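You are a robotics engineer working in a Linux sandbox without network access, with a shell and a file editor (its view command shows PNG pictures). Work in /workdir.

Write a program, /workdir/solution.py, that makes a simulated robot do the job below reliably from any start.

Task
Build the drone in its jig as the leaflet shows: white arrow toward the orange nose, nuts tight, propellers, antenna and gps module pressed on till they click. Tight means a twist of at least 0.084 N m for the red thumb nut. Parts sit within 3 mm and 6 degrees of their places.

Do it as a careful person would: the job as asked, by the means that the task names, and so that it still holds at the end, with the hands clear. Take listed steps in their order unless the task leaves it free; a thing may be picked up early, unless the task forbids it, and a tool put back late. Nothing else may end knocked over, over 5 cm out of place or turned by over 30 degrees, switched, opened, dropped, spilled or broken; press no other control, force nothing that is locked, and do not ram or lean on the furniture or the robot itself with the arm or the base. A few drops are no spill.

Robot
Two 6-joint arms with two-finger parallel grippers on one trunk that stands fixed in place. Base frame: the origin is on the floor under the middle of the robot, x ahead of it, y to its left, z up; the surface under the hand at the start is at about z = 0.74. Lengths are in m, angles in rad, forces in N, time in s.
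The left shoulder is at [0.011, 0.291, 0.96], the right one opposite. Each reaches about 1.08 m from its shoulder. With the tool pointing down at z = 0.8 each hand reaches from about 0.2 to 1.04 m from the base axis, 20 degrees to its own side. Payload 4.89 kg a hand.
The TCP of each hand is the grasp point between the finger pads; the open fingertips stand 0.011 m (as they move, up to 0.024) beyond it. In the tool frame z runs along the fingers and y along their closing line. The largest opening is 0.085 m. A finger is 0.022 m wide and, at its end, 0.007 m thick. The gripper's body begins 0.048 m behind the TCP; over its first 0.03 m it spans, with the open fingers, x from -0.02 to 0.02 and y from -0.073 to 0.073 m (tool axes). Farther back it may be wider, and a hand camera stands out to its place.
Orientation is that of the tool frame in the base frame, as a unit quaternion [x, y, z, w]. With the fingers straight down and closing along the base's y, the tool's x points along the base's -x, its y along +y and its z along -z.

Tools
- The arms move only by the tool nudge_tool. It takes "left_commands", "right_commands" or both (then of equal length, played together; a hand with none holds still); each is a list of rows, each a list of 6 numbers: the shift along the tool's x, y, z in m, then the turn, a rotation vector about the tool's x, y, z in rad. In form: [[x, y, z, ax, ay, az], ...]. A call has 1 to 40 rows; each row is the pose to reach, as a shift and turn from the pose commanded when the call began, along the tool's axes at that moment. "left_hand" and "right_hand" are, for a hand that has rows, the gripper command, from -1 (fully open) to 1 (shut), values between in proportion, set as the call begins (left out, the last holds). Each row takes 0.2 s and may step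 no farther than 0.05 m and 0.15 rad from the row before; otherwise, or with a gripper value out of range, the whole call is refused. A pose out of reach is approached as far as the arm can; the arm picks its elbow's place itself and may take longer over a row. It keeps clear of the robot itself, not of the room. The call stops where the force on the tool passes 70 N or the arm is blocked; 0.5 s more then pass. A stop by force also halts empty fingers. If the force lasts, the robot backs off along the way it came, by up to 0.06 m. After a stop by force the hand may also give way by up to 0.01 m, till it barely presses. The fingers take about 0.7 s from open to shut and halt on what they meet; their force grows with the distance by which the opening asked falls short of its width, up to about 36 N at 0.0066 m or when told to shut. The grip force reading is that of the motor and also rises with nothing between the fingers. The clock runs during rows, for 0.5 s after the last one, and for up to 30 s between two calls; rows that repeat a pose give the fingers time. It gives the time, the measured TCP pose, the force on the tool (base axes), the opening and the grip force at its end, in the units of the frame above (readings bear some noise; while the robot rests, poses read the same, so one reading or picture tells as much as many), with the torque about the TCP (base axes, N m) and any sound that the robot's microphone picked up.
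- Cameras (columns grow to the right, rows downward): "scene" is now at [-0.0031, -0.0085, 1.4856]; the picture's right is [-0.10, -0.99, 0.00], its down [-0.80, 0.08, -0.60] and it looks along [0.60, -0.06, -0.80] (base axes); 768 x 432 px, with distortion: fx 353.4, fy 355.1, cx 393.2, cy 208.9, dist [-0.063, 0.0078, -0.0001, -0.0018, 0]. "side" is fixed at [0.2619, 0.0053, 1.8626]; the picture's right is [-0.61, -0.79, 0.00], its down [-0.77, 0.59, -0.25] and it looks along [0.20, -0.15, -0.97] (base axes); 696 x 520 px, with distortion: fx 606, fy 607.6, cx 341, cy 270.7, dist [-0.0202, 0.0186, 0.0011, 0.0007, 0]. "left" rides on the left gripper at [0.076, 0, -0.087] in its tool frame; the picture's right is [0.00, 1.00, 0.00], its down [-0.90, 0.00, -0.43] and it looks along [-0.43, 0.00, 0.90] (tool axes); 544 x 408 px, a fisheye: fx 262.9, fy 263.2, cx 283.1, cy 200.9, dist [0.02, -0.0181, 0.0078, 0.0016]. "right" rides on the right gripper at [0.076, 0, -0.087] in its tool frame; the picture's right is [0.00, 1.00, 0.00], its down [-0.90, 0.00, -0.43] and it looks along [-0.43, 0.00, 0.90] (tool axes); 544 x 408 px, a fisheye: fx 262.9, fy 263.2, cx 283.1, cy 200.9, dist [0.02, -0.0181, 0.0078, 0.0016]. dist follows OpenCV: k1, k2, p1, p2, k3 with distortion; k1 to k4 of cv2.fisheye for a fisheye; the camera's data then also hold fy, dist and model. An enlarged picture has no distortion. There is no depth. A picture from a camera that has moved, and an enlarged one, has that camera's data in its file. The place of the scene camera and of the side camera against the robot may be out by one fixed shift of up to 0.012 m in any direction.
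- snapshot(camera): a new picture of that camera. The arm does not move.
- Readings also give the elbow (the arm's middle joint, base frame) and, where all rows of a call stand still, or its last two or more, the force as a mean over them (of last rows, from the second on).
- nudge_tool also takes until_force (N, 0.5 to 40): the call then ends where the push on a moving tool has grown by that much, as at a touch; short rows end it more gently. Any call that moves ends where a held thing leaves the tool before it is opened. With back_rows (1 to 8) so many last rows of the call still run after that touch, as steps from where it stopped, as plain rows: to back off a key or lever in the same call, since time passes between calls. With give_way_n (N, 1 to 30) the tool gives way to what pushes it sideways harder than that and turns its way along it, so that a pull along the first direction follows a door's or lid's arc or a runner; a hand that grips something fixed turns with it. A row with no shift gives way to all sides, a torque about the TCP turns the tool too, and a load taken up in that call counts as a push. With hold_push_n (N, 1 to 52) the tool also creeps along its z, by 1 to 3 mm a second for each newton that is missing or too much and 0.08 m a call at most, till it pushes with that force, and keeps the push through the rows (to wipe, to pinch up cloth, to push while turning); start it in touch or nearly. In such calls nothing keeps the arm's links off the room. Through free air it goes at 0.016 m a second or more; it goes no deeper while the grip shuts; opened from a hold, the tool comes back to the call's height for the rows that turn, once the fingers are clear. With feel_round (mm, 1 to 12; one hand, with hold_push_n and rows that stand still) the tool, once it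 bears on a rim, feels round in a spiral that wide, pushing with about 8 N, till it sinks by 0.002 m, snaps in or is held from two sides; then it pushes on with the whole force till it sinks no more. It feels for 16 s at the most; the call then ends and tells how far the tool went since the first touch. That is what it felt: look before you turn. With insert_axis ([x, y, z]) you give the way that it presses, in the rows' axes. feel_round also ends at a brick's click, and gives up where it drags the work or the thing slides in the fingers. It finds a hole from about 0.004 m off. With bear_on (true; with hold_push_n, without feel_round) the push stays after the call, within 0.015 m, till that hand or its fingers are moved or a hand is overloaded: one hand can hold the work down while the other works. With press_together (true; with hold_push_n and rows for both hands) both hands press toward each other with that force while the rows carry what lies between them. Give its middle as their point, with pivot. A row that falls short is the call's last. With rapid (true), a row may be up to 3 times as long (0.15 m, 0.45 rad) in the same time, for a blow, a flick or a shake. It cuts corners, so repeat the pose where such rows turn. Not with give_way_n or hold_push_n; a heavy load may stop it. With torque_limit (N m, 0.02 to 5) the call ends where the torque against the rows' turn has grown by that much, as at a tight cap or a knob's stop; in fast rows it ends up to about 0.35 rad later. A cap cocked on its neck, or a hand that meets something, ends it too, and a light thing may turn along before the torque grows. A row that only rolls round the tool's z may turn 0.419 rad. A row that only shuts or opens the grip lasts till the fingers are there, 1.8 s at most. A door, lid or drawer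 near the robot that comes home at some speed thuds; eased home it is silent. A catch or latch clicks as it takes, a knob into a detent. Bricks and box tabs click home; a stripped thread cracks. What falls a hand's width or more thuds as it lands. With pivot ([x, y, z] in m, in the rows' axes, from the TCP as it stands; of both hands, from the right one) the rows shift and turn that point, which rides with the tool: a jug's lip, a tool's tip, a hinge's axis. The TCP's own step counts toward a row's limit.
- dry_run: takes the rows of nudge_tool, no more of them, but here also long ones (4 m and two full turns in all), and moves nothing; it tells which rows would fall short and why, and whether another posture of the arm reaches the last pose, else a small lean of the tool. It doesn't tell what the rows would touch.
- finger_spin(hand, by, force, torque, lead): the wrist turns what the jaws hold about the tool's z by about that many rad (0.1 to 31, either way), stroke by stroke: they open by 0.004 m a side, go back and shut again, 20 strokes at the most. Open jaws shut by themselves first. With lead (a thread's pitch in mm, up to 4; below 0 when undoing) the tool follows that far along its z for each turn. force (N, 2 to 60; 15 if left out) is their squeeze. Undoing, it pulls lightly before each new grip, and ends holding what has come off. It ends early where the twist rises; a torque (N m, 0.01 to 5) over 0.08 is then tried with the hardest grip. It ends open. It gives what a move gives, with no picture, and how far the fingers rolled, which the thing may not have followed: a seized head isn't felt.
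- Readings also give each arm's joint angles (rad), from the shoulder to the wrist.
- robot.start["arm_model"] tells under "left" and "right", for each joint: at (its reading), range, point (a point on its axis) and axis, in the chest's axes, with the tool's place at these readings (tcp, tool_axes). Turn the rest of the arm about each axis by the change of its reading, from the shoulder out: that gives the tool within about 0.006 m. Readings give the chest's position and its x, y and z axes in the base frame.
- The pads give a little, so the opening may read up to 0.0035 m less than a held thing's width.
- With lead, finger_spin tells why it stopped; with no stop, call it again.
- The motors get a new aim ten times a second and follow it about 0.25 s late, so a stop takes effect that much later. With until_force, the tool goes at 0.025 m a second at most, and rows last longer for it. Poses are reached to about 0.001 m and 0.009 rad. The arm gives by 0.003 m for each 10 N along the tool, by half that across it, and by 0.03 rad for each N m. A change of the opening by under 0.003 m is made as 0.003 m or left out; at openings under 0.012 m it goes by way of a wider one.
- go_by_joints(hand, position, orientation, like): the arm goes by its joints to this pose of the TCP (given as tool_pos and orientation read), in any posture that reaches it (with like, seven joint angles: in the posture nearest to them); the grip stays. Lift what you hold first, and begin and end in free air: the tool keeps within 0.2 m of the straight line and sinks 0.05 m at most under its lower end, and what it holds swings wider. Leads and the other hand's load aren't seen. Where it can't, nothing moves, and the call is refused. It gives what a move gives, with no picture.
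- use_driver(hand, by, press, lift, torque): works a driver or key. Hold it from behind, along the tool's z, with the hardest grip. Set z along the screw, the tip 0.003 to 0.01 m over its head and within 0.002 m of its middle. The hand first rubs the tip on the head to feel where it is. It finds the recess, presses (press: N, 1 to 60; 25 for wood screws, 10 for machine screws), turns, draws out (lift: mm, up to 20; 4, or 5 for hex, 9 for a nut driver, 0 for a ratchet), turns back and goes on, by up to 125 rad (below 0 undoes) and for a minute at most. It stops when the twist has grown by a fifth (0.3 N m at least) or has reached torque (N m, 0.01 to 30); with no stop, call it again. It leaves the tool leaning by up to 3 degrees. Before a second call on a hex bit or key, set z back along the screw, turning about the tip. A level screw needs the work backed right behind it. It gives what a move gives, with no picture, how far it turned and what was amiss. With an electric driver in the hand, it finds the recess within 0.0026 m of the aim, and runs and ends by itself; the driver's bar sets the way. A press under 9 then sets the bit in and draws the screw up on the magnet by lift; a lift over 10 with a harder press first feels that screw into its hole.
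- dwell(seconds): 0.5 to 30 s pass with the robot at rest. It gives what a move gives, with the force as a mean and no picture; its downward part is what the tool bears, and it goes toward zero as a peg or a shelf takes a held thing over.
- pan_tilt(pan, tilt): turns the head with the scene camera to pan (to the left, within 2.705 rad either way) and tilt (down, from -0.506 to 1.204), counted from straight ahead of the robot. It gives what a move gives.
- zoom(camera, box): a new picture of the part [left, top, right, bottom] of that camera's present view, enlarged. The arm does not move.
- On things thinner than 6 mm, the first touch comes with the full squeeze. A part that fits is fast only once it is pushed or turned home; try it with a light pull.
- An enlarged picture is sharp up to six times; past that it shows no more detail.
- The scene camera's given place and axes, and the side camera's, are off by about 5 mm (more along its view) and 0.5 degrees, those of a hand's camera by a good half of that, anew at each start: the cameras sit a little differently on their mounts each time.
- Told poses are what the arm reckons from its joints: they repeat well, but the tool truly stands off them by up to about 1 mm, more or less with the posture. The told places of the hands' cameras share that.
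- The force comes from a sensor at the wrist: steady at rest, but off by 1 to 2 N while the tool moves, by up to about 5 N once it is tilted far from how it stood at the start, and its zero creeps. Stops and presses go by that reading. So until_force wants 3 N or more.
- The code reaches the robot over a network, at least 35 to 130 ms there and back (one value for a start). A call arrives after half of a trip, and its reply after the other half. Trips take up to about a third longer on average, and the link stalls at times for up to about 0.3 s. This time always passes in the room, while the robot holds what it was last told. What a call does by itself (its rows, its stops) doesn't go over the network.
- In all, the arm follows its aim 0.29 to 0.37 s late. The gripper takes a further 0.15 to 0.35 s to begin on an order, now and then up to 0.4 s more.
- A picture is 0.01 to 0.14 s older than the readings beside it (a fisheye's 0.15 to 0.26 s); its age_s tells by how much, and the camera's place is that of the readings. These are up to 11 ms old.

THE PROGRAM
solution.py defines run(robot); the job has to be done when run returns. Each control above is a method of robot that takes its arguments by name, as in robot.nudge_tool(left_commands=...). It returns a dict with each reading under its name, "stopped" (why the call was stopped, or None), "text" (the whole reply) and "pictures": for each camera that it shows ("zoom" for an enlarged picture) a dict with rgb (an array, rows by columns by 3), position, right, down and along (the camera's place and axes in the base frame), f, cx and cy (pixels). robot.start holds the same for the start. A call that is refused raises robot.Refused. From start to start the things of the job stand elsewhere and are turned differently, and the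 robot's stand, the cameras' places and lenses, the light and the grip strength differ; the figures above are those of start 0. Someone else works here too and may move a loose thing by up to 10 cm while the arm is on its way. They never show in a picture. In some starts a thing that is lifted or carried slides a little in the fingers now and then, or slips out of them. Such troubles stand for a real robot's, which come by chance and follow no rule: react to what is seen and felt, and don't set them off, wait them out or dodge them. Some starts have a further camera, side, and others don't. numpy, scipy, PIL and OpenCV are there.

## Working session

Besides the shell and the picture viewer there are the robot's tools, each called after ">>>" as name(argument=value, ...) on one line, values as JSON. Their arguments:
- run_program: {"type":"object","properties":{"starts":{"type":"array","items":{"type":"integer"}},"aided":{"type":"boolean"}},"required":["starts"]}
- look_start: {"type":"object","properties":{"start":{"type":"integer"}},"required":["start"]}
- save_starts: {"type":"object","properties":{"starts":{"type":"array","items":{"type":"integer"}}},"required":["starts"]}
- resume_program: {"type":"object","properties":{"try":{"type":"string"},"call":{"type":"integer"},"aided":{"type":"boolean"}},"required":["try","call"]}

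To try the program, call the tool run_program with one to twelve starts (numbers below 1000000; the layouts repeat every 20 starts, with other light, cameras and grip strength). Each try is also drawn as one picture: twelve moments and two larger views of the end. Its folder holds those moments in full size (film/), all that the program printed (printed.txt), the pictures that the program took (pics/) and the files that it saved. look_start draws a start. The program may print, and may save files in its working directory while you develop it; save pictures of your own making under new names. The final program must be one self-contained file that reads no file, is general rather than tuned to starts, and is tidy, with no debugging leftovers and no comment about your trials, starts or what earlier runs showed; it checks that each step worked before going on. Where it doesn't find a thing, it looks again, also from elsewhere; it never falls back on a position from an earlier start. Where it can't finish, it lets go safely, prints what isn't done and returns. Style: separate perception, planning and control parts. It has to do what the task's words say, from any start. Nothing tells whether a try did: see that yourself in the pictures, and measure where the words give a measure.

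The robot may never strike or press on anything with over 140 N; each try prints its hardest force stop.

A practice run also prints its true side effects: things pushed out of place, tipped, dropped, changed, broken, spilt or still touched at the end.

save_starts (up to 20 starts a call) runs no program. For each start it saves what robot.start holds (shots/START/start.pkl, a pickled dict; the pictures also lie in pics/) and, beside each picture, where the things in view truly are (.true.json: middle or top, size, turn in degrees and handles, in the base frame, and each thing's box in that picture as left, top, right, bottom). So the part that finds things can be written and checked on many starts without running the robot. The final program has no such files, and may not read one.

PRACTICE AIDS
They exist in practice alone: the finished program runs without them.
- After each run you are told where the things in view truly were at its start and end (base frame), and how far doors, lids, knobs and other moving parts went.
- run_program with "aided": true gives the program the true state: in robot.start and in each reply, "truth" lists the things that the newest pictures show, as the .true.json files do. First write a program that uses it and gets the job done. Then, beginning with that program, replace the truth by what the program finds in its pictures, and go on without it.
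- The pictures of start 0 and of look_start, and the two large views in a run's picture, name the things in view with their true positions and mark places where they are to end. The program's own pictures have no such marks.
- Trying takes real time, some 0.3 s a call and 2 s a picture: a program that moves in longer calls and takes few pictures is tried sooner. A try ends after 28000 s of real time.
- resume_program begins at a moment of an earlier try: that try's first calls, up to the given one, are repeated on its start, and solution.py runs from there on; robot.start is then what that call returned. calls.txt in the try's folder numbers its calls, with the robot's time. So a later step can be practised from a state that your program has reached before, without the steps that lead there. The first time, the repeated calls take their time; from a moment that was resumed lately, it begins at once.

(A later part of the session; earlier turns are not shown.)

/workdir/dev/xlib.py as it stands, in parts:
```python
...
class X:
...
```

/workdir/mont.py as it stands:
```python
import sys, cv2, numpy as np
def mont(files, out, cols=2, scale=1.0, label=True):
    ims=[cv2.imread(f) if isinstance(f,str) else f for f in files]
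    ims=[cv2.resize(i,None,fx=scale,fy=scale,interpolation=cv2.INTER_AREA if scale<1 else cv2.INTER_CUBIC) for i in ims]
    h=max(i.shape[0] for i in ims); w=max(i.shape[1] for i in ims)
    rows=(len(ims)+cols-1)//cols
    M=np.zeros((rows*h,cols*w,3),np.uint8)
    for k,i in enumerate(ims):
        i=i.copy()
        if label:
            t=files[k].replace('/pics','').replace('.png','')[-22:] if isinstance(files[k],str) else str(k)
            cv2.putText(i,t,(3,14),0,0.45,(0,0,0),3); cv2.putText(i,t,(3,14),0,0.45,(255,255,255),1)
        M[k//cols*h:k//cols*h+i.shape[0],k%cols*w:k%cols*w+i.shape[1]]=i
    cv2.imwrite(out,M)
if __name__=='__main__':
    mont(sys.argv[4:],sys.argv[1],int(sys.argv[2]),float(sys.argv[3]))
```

View /tmp/a.png

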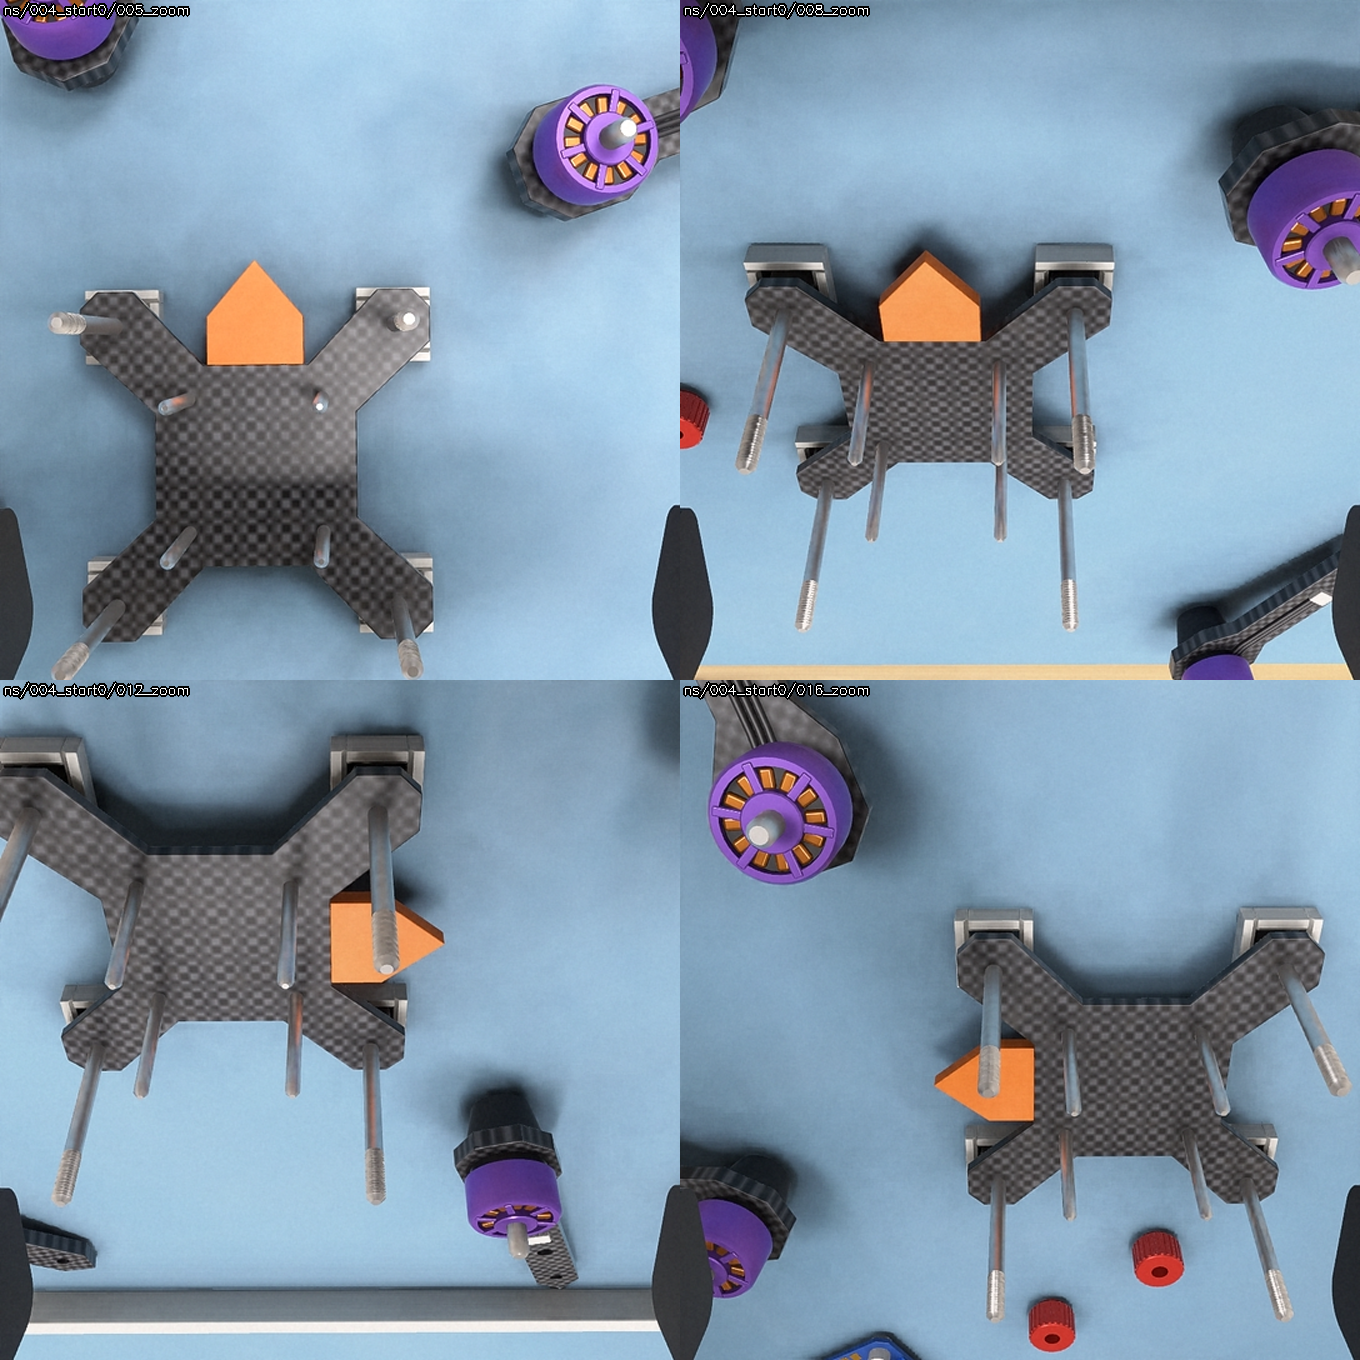

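View /tmp/b.png

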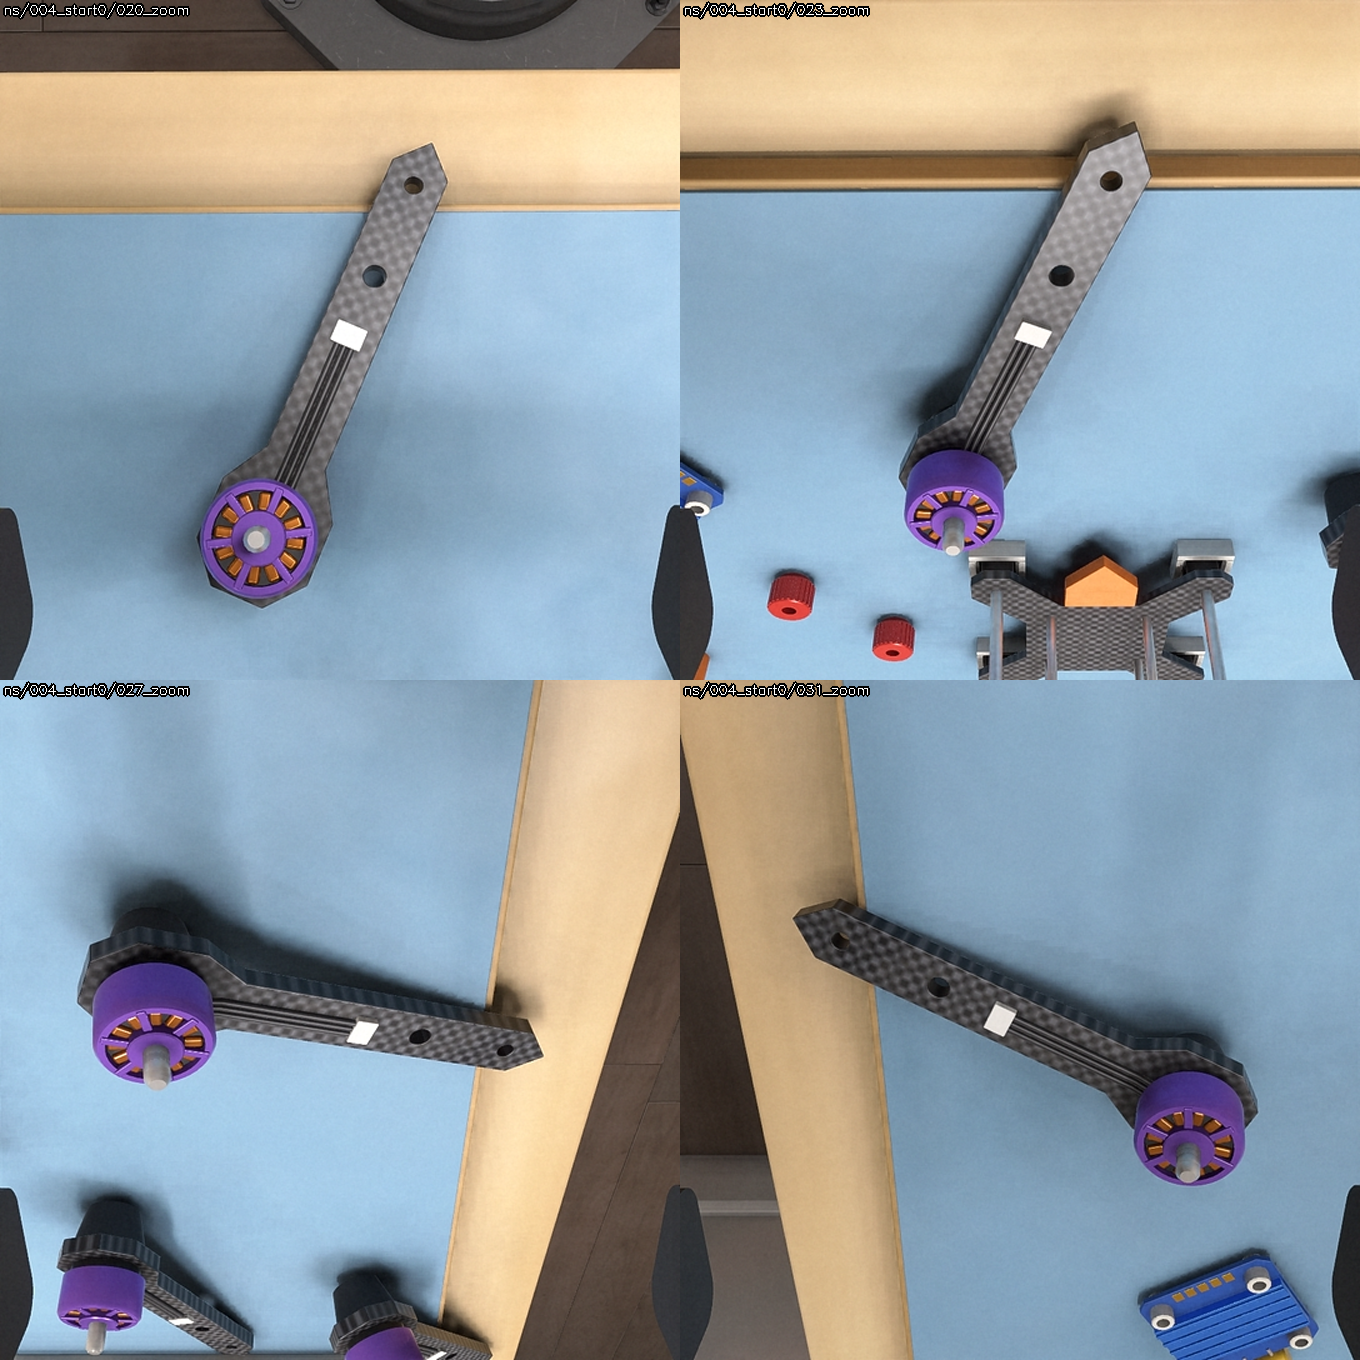

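```bash
cd /workdir; F=($(ls runs/004_start0/pics/*zoom.png)); python3 mont.py /tmp/a.png 4 0.75 ${F[@]:8:16};  python3 mont.py /tmp/b.png 4 0.75 ${F[@]:24:2} ${F[@]:28:2} ${F[@]:32:2} ${F[@]:36:2} ${F[@]:40:8}
```

```text
(no output)
```

View /tmp/a.png

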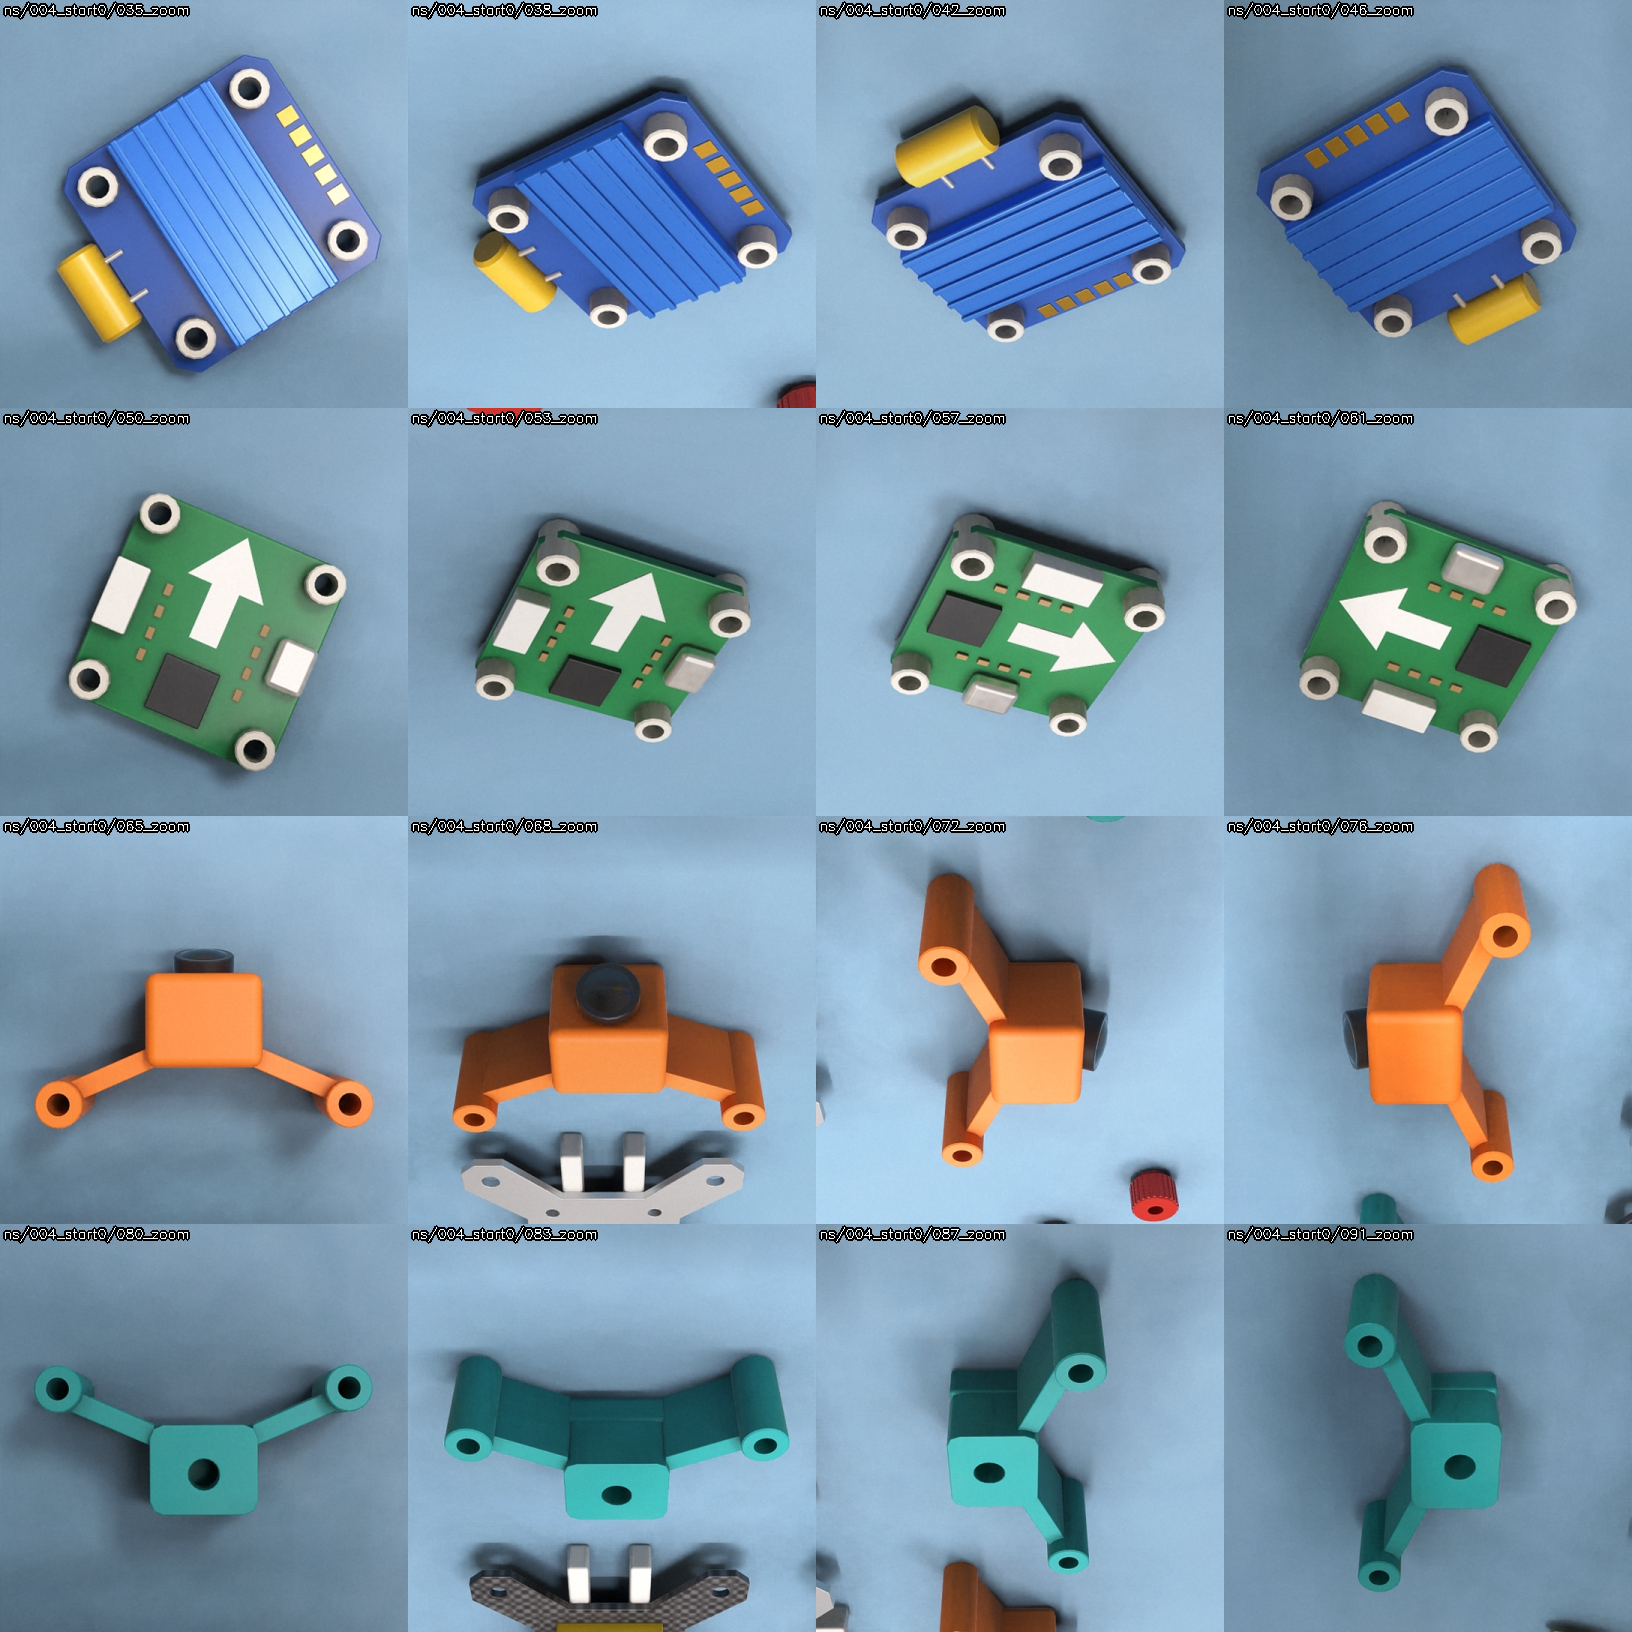

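View /tmp/b.png

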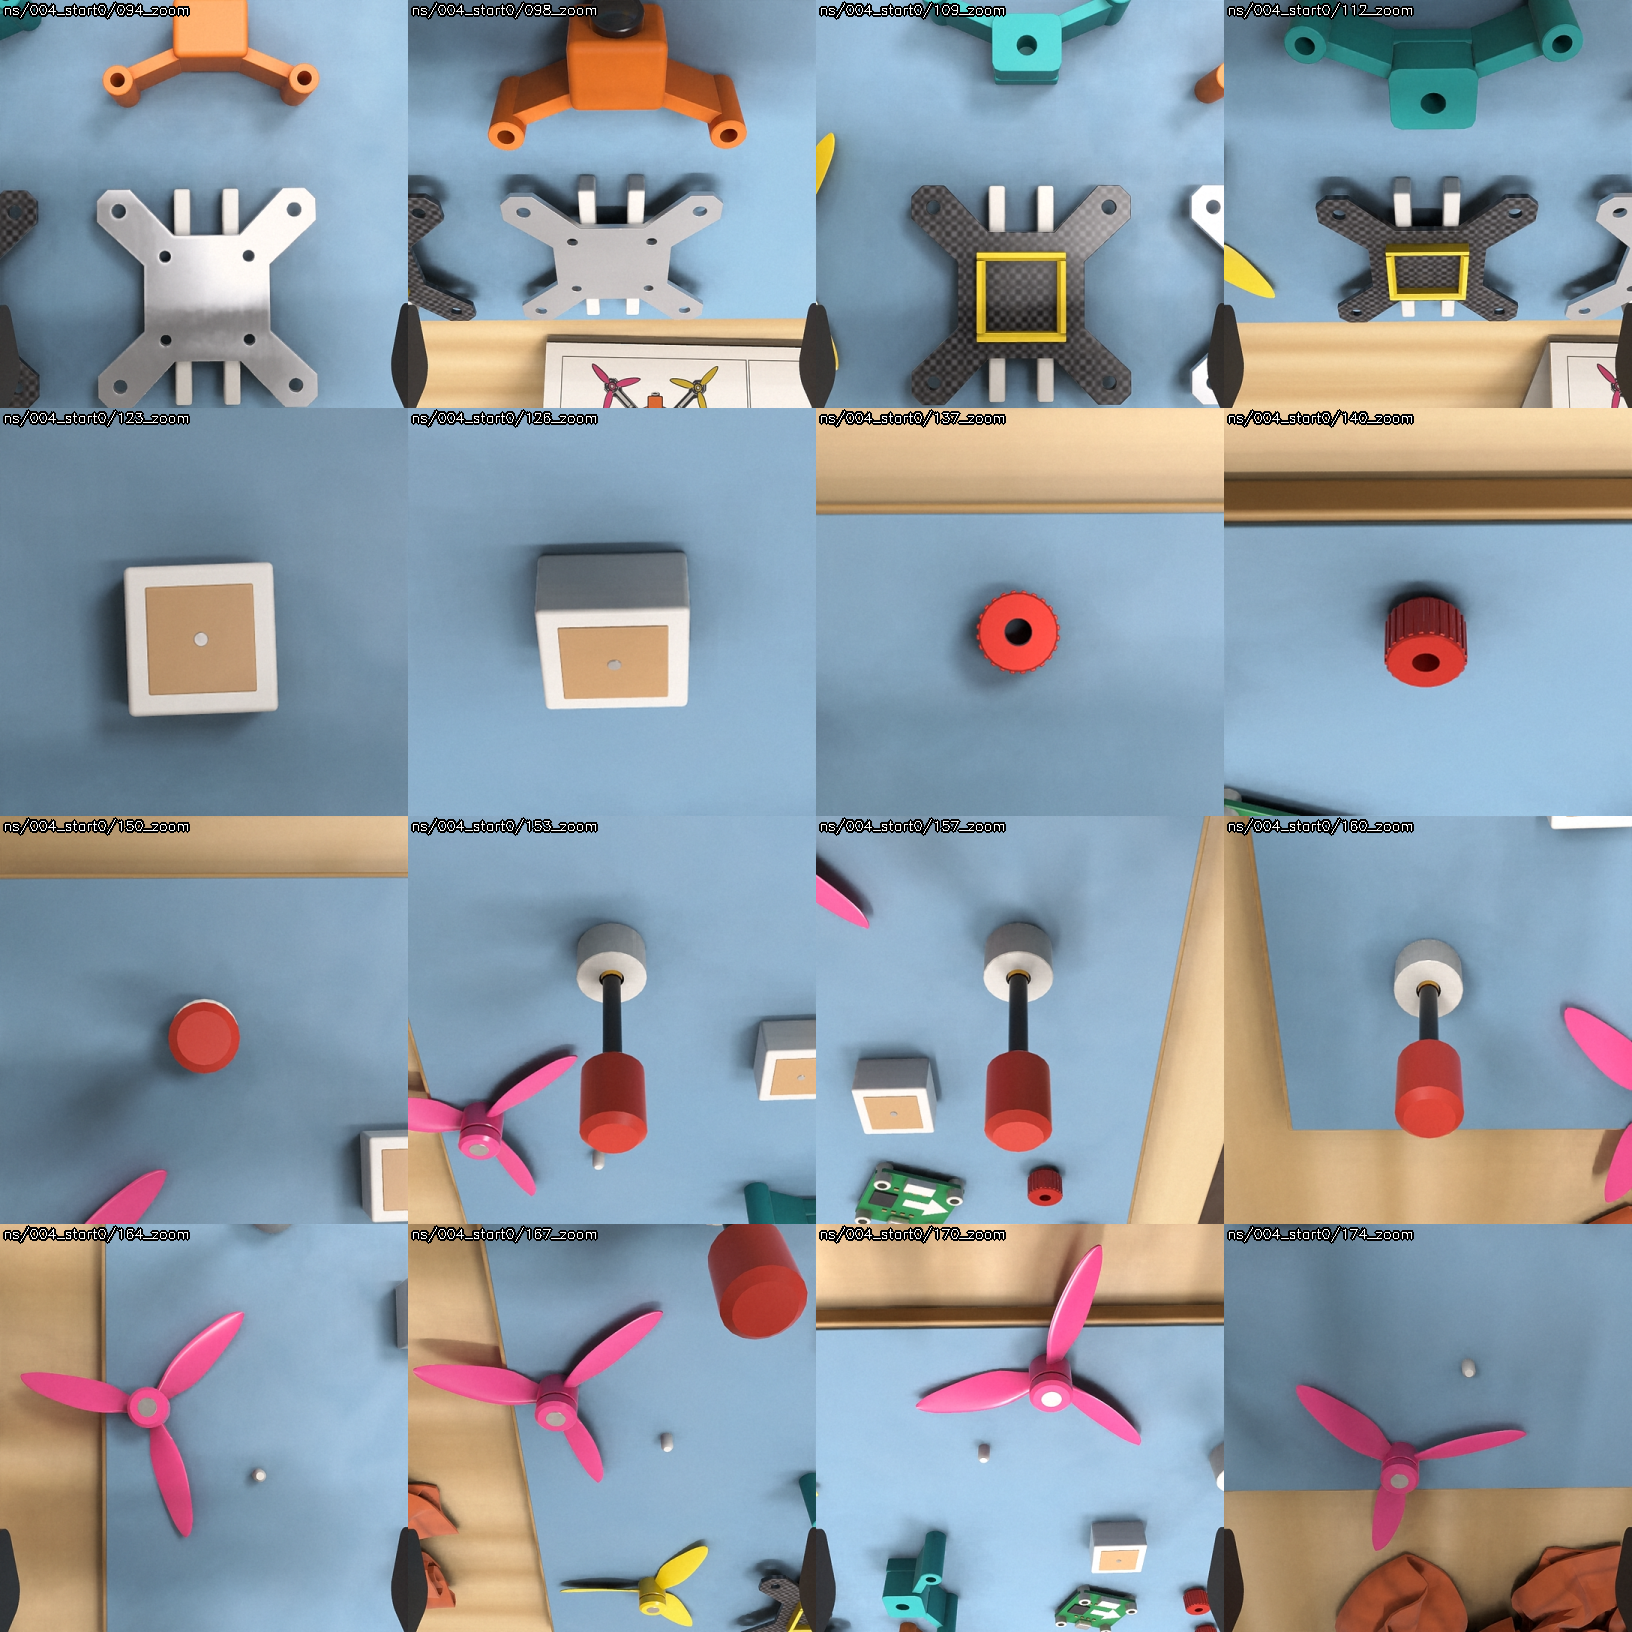

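```bash
cd /workdir
cat > dev/tri.py <<'E'
import pickle, numpy as np
from scipy.optimize import least_squares
from scipy.spatial.transform import Rotation as Rot
L=pickle.load(open('/workdir/runs/004_start0/log.pkl','rb'))
def cam(p,c):
    R=np.array([p['right'],p['down'],p['along']]).T
    return R@Rot.from_rotvec(c[3:]).as_matrix(), p['position']*1000+R@c[:3]
def proj(p,c,P):
    R,t=cam(p,c); q=(np.array(P)-t)@R
    return q[...,:2]/q[...,2:]*p['f']+[p['cx'],p['cy']]
if __name__=='__main__':
    off=[(0,0),(680,0),(0,680),(680,680)]
    obs={'nose':[(254,261),(924,265),(443,942),(935,1084)],
     'bFL':[(408,319),(1085,470),(375,1199),(989,1091)],
     'bFR':[(55,322),(745,470),(387,969),(996,1316)],
     'bRL':[(413,671),(1071,628),(62,1200),(1342,1090)],
     'bRR':[(63,672),(804,628),None,(1286,1317)],
     'pFL':[(319,406),(998,463),(292,1094),(1074,1113)],
     'pFR':[(165,407),(856,463),(287,986),(1071,1217)],
     'pRL':[(322,563),(1001,539),(141,1094),(1225,1113)],
     'pRR':[(166,564),(872,539),(113,986),(1207,1217)],
     'n1':[(208,364),(882,341),(331,981),(1033,1048)],
     'n2':[(302,364),(980,341),(331,903),(1033,1120)],
     }
    obs['n1'],obs['n2']=[(208,364),(882,341),(331,903),(1033,1120)],[(302,364),(980,341),(331,981),(1033,1048)]
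    K=list(obs)
    def res(x):
        out=[x[:3]/3,x[3:6]/0.005]
        for i,k in enumerate(K):
            for j,o in enumerate(obs[k]):
                if o: out.append(proj(L[j][1],x[:6],x[6+3*i:9+3*i])-((np.array(o)-off[j])/1.25))
        return np.concatenate(out)
    s=least_squares(res,np.r_[np.zeros(6),np.tile([570,-110,780],len(K))])
    print(s.x[:6],np.sqrt(np.mean(s.fun**2)))
    for i,k in enumerate(K): print(k,s.x[6+3*i:9+3*i].round(1))
E
python3 dev/tri.py
```

```text
[ 0.62458196 -3.4472467  -0.61087842 -0.00522247 -0.00486591  0.00911021] 0.7476334605199381
nose [ 548.6 -119.4  763.7]
bFL [563.2 -87.5 805.7]
bFR [ 562.8 -151.4  805.9]
bRL [627.  -87.7 805.8]
bRR [ 626.5 -151.3  806.1]
pFL [ 579.8 -104.4  792. ]
pFR [ 579.5 -134.5  792.1]
pRL [ 610.4 -104.4  791.9]
pRR [ 610.1 -134.8  792.1]
n1 [ 571.8 -130.5  763.9]
n2 [ 572.  -108.7  763.8]
```

```bash
mkdir -p /workdir/src; cd /workdir; cat > src/a_geometry.py <<'E'
"""Builds the four-inch drone in its jig, step by step as the leaflet shows.

Lengths are in mm and poses are 4 x 4 matrices; only the Hand and the cameras convert to the
robot's units.  The parts of the program: geometry, the kit's shapes, perception, planning,
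control, and the assembly steps that tie them together.
"""
import itertools
from dataclasses import dataclass, field

import cv2
import numpy as np
from scipy.spatial.transform import Rotation


# ======================================================================================
# Geometry
# ======================================================================================

def pose(position=(0, 0, 0), turn=(0, 0, 0)):
    """The pose with this position and this rotation vector."""
    matrix = np.eye(4)
    matrix[:3, :3] = cv2.Rodrigues(np.asarray(turn, float))[0]
    matrix[:3, 3] = position
    return matrix


def shift(x=0.0, y=0.0, z=0.0):
    return pose((x, y, z))


def spin(angle):
    return pose(turn=(0, 0, angle))


def pitch(angle):
    return pose(turn=(0, angle, 0))


def twist(vector):
    return pose(vector[:3], vector[3:6])


def untwist(matrix):
    return np.r_[matrix[:3, 3], Rotation.from_matrix(matrix[:3, :3]).as_rotvec()]


def inverse(matrix):
    result = np.eye(4)
    result[:3, :3] = matrix[:3, :3].T
    result[:3, 3] = -matrix[:3, :3].T @ matrix[:3, 3]
    return result


def apply(matrix, points):
    return np.asarray(points, float) @ matrix[:3, :3].T + matrix[:3, 3]


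def heading(matrix):
    """Direction of a pose's x axis, seen from above."""
    return float(np.arctan2(matrix[1, 0], matrix[0, 0]))


def lean(matrix):
    """Angle between a pose's z axis and the vertical."""
    return float(np.arccos(np.clip(abs(matrix[2, 2]), 0, 1)))


def wrap(angle, period=2 * np.pi):
    return (angle + period / 2) % period - period / 2


def apart(a, b):
    """Distance of two poses or points, seen from above."""
    a, b = (np.asarray(v)[:2, 3] if np.ndim(v) == 2 else np.asarray(v)[:2] for v in (a, b))
    return float(np.hypot(*(a - b)))


def circle(x, y, radius, count=16, phase=0.0):
    angles = phase + np.arange(count) * 2 * np.pi / count
    return np.c_[x + radius * np.cos(angles), y + radius * np.sin(angles)]


def rectangle(x0, x1, y0, y1):
    return np.array([[x0, y0], [x1, y0], [x1, y1], [x0, y1]], float)


def turned(points, angle):
    c, s = np.cos(angle), np.sin(angle)
    return np.asarray(points, float) @ np.array([[c, s], [-s, c]])


def at_height(points, z):
    points = np.atleast_2d(np.asarray(points, float))
    return np.c_[points, np.full(len(points), float(z))]


def inside(outline, points):
    """Which points of the plane lie inside a polygon."""
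    a, b = outline, np.roll(outline, -1, axis=0)
    x, y = points[:, :1], points[:, 1:2]
    spans = (a[:, 1] > y) != (b[:, 1] > y)
    slope = (b[:, 0] - a[:, 0]) / np.where(a[:, 1] == b[:, 1], 1, b[:, 1] - a[:, 1])
    return (spans & (x < a[:, 0] + (y - a[:, 1]) * slope)).sum(axis=1) % 2 == 1


def crosses(outline, starts, ends):
    """Which segments of the plane touch a polygon."""
    a, edge = outline, np.roll(outline, -1, axis=0) - outline
    way, gap = (ends - starts)[:, None], a - starts[:, None]
    det = way[..., 0] * edge[:, 1] - way[..., 1] * edge[:, 0]
    det = np.where(np.abs(det) < 1e-9, 1e-9, det)
    s = (gap[..., 0] * edge[:, 1] - gap[..., 1] * edge[:, 0]) / det
    t = (gap[..., 0] * way[..., 1] - gap[..., 1] * way[..., 0]) / det
    return ((s >= 0) & (s <= 1) & (t >= 0) & (t <= 1)).any(axis=1) | inside(outline, starts)
E
cat > dev/dimfit.py <<'E'
# development tool: fit part dimensions + camera mount to multi-view pictures
import sys, pickle
sys.path.insert(0,'/workdir/src'); sys.path.insert(0,'/workdir')
from a_geometry import *
from mont import mont
class V:
    def __init__(s,p):
        s.rgb=p['rgb']; s.f=p['f']; s.c=np.array([p['cx'],p['cy']])
        s.told=np.eye(4); R=np.array([p['right'],p['down'],p['along']]).T
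        u,_,vt=np.linalg.svd(R); s.told[:3,:3]=u@vt; s.told[:3,3]=p['position']*1000
        lab=cv2.cvtColor(s.rgb.astype(np.float32)/255,cv2.COLOR_RGB2Lab)
        s.lab=cv2.GaussianBlur(lab,(0,0),0.8)
    def proj(s,mount,P):
        q=apply(inverse(s.told@mount),P); return q[:,:2]/q[:,2:]*s.f+s.c
class M:
    def __init__(s): s.P=[];s.T=[];s.posts=[];s.sol=[];s.side=[]
    def ring(s,x,y,z,r,n=20,side=0):
        a=np.arange(n)*2*np.pi/n
        s.P.append(np.c_[x+r*np.cos(a),y+r*np.sin(a),np.full(n,z)]); s.T.append(np.c_[-np.sin(a),np.cos(a),0*a])
    def line(s,p,q,n=6,m=0.12):
        p,q=np.array(p,float),np.array(q,float); t=np.linspace(m,1-m,n)[:,None]
        s.P.append(p+(q-p)*t); s.T.append(np.tile((q-p)/np.linalg.norm(q-p),(n,1)))
    def poly(s,o,z,n=6,closed=True):
        o=at_height(o,z)
        for i in range(len(o)-(0 if closed else 1)): s.line(o[i],o[(i+1)%len(o)],n)
    def post(s,x,y,z0,z1,r0,r1=None,n=8):
        for t in np.linspace(0.1,0.9,n):
            for sg in (-1,1): s.posts.append((x,y,z0+(z1-z0)*t,sg*(r0+((r1 or r0)-r0)*t)))
    def solid(s,o,z0,z1): s.sol.append((np.array(o),z0,z1))
    def samples(s,eye):
        P=list(s.P);T=list(s.T)
        if s.posts:
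            q=np.array(s.posts); d=eye[:2]-q[:,:2]; D=np.linalg.norm(d,axis=1)[:,None]; d=d/D
            r=q[:,3:]; k=np.clip(np.abs(r)/D,0,1)
            P.append(np.c_[q[:,:2]+r*np.sqrt(1-k*k)*np.c_[-d[:,1],d[:,0]]+np.abs(r)*k*d,q[:,2]]); T.append(np.tile([0,0,1.],(len(q),1)))
        return np.vstack(P),np.vstack(T)
    def visible(s,P,eye):
        vis=np.ones(len(P),bool); d=eye-P
        for o,z0,z1 in s.sol:
            c=o.mean(0); oo=c+(o-c)*(1-0.25/np.linalg.norm(o-c,axis=1)[:,None])
            t0=np.maximum((z0+0.1-P[:,2])/d[:,2],0.002); t1=(z1-0.1-P[:,2])/d[:,2]
            vis&=~((t1>t0)&crosses(oo,P[:,:2]+d[:,:2]*t0[:,None],P[:,:2]+d[:,:2]*t1[:,None]))
        return vis
def dimfit(views,build,dims,T0,mount0,free_mount=False,free_pose=(1,1,1,0,0,1),reach=(1.5,1.0,0.6,0.4,0.25,0.15,0.1),out=None,viewslack=0.15,scale=1.0,fixed=()):
    K=list(dims); nv=len(views)
    x0=np.r_[np.zeros(12),[dims[k] for k in K],np.zeros(3*nv)]
    sig=np.r_[np.array([5,5,5,.2,.2,.2])*np.maximum(free_pose,1e-6),np.array([3,3,3,.006,.006,.006])*(1 if free_mount else 1e-6),[1e-5 if k in fixed else 1.0 for k in K],np.full(3*nv,viewslack)]
    def model(x):
        m=M(); build(m,type('D',(),dict(zip(K,x[12:12+len(K)])))); return m
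    def trace(x,full=False):
        m=model(x); o=[]
        for i,v in enumerate(views):
            T=shift(*x[12+len(K)+3*i:15+len(K)+3*i])@T0@twist(x[:6]); mo=mount0@twist(x[6:12])
            eye=apply(inverse(T),(v.told@mo)[:3,3]); P,Tn=m.samples(eye); uv=v.proj(mo,apply(T,P))
            if full:
                t=v.proj(mo,apply(T,P+0.1*Tn))-uv; ln=np.linalg.norm(t,axis=1); t/=ln[:,None]
                k=v.f/np.linalg.norm(eye-P.mean(0))
                o.append((uv,np.c_[t[:,1],-t[:,0]],m.visible(P,eye)&(ln>0.02*k)&(uv>3).all(1)&(uv<np.array(v.rgb.shape[1::-1])-3).all(1),k))
            else: o.append(uv)
        return o
    x=x0.copy(); steps=np.where(sig<0.5,1e-4,1e-2)
    for rc in reach:
        tr=trace(x,True); C=[];W=[]
        for v,(uv,n,vis,k) in zip(views,tr):
            L=int(2.5*rc*k)+3; d=np.arange(-L-1,L+1.01,0.5); prof=0
            for tt in (-1.5,0,1.5):
                g=(uv[:,None]+d[None,:,None]*n[:,None]+tt*np.c_[-n[:,1],n[:,0]][:,None]).astype(np.float32)
                prof=prof+cv2.remap(v.lab,g[...,0],g[...,1],cv2.INTER_LINEAR,borderMode=cv2.BORDER_REPLICATE)/3
            s=np.linalg.norm(prof[:,2:]-prof[:,:-2],axis=2); d=d[1:-1]
            a,b,c=s[:,:-2],s[:,1:-1],s[:,2:]; pk=(b>=a)&(b>c)&(b>1.0)
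            sub=d[1:-1]+0.25*(a-c)/np.minimum(a-2*b+c,-1e-6)
            st=np.where(pk,b,0)*vis[:,None]; idx=np.argsort(-st,axis=1)[:,:5]
            C.append(np.take_along_axis(sub,idx,1)/k); W.append(np.minimum(np.take_along_axis(st,idx,1),8)**2)
        C=np.vstack(C);W=np.vstack(W); UV=np.vstack([t[0] for t in tr]); N=np.vstack([t[1]/t[3] for t in tr]); VIS=np.concatenate([t[2] for t in tr])
        J=np.zeros((len(UV),len(x)))
        for j in range(len(x)):
            if sig[j]<2e-5: continue
            y=x.copy(); y[j]+=steps[j]; J[:,j]=((np.vstack(trace(y))-UV)*N).sum(1)/steps[j]
        dx=np.zeros(len(x))
        for it in range(8):
            e=C-(J@dx)[:,None]; w=W*np.exp(-0.5*(e/rc)**2); w=w/(w.sum(1,keepdims=True)+3.0)
            ws=w.sum(1); tgt=(w*C).sum(1)/np.maximum(ws,1e-9)
            A=(J.T*ws)@J/0.3**2+np.diag(1/sig**2)
            dx=np.linalg.solve(A,(J.T*ws)@tgt/0.3**2-(x-x0)/sig**2)
        x=x+dx
    sd=np.sqrt(np.diag(np.linalg.inv(A)))
    T=T0@twist(x[:6]); mo=mount0@twist(x[6:12])
    print('pose',untwist(T).round(3),'support %.2f'%(ws[VIS].mean()))
    if free_mount: print('mount',repr(untwist(mo).round(5)))
    print(' '.join(f'{k}={x[12+i]:.2f}' +(f'(+-{sd[12+i]:.1f})' if sd[12+i]>0.2 else '') for i,k in enumerate(K)))
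    print('view shifts',x[12+len(K):].reshape(-1,3).round(2).tolist())
    if out:
        ims=[];o=0
        for v,(uv,n,vis,k) in zip(views,trace(x,True)):
            im=cv2.resize(v.rgb[...,::-1],None,fx=2,fy=2,interpolation=cv2.INTER_CUBIC)
            for p,ok,w in zip(uv,vis,ws[o:o+len(uv)]):
                if ok: cv2.circle(im,tuple(((p*2+0.5)*16).astype(int)),24,(0,255,0) if w>0.5 else (0,0,255),-1,cv2.LINE_AA,4)
            o+=len(uv); lo=np.maximum(uv.min(0)*2-25,0).astype(int); hi=(uv.max(0)*2+25).astype(int)
            ims.append(im[lo[1]:hi[1],lo[0]:hi[0]])
        mont(ims,out,2,scale)
    return T,mo,dict(zip(K,x[12:]))
def ortho(v,mount,T,z,box,k=8,grid=5):
    xs=np.arange(box[0],box[1],1/k); ys=np.arange(box[3],box[2],-1/k); X,Y=np.meshgrid(xs,ys)
    uv=v.proj(mount,apply(T,np.c_[X.ravel(),Y.ravel(),np.full(X.size,z)])).reshape(*X.shape,2).astype(np.float32)
    im=cv2.remap(v.rgb[...,::-1].copy(),uv[...,0],uv[...,1],cv2.INTER_CUBIC)
    for gx in range(int(np.ceil(box[0]/grid))*grid,int(box[1]),grid):
        for gy in range(int(np.ceil(box[2]/grid))*grid,int(box[3]),grid):
            cv2.circle(im,(int((gx-box[0])*k),int((box[3]-gy)*k)),2 if gx==0 or gy==0 else 1,(0,0,255) if gx%10==0 and gy%10==0 else (0,255,255),-1)
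    return im
E
cat > dev/d1.py <<'E'
from dimfit import *
L=pickle.load(open('/workdir/runs/004_start0/log.pkl','rb'))
VS={}
for tag,p,_ in L: VS.setdefault(tag,[]).append(V(p))
mount=twist([0.62,-3.45,-0.61,-0.0052,-0.00487,0.0091])
def star(d):
    q=[(d.sq,d.sq-d.w*2**.5)]+list(turned([(d.L-d.ch,-d.w),(d.L,-d.w+d.ch),(d.L,d.w-d.ch),(d.L-d.ch,d.w)],np.pi/4))+[(d.sq-d.w*2**.5,d.sq)]
    return np.vstack([turned(q,k*np.pi/2) for k in range(4)])
def jig(m,d):
    o=star(d); m.poly(o,0,5); m.solid(o,-d.th,0)
    for sx in (-1,1):
        for sy in (-1,1):
            m.post(sx*d.b,sy*d.b,8,d.bz-12,d.br); m.post(sx*d.p,sy*d.p,6,d.pz-3,d.pr); m.post(sx*d.b,sy*d.b,d.bz-10,d.bz-2,d.tr,n=4)
            m.ring(sx*d.b,sy*d.b,d.bz,d.btip,10); m.ring(sx*d.p,sy*d.p,d.pz,d.ptip,10)
            m.solid(circle(sx*d.b,sy*d.b,d.br),0,d.bz-1); m.solid(circle(sx*d.p,sy*d.p,d.pr),0,d.pz-1)
    m.poly([(d.sq,-d.nw),(d.n1,-d.nw),(d.n2,0),(d.n1,d.nw),(d.sq,d.nw)],d.nz,8,False)
if __name__=='__main__':
    T,mount,D=dimfit(VS['jig'],jig,dict(sq=23,w=8,L=53,ch=4,th=3,b=31.82,p=15.25,bz=42,pz=28,br=2,tr=2,pr=1.5,btip=1.0,ptip=0.7,nw=11,n1=34,n2=46.4,nz=0),pose((595,-119.4,763.8),(0,0,np.pi)),mount,True,out='/tmp/a.png',scale=0.8,viewslack=0.05)
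E
cd dev; time python3 d1.py
```

```text
pose [ 594.764 -119.272  763.841    0.       0.       3.14 ] support 0.75
mount array([ 2.39080e-01, -3.04495e+00,  8.23330e-01, -3.07000e-03,
       -2.11000e-03,  6.18000e-03])
sq=22.80 w=8.00 L=53.27(+-0.4) ch=5.25 th=3.00(+-1.0) b=31.72(+-0.3) p=15.12 bz=42.82(+-0.4) pz=28.79(+-0.2) br=1.86 tr=1.97 pr=1.50 btip=0.01 ptip=0.00 nw=10.91 n1=33.67(+-0.3) n2=46.48(+-0.4) nz=-0.07
view shifts [[0.01, -0.14, 0.01], [-0.03, 0.06, -0.03], [-0.03, 0.05, 0.01], [0.05, 0.02, 0.0]]
real	0m1.565s
user	0m1.938s
sys	0m0.345s
```

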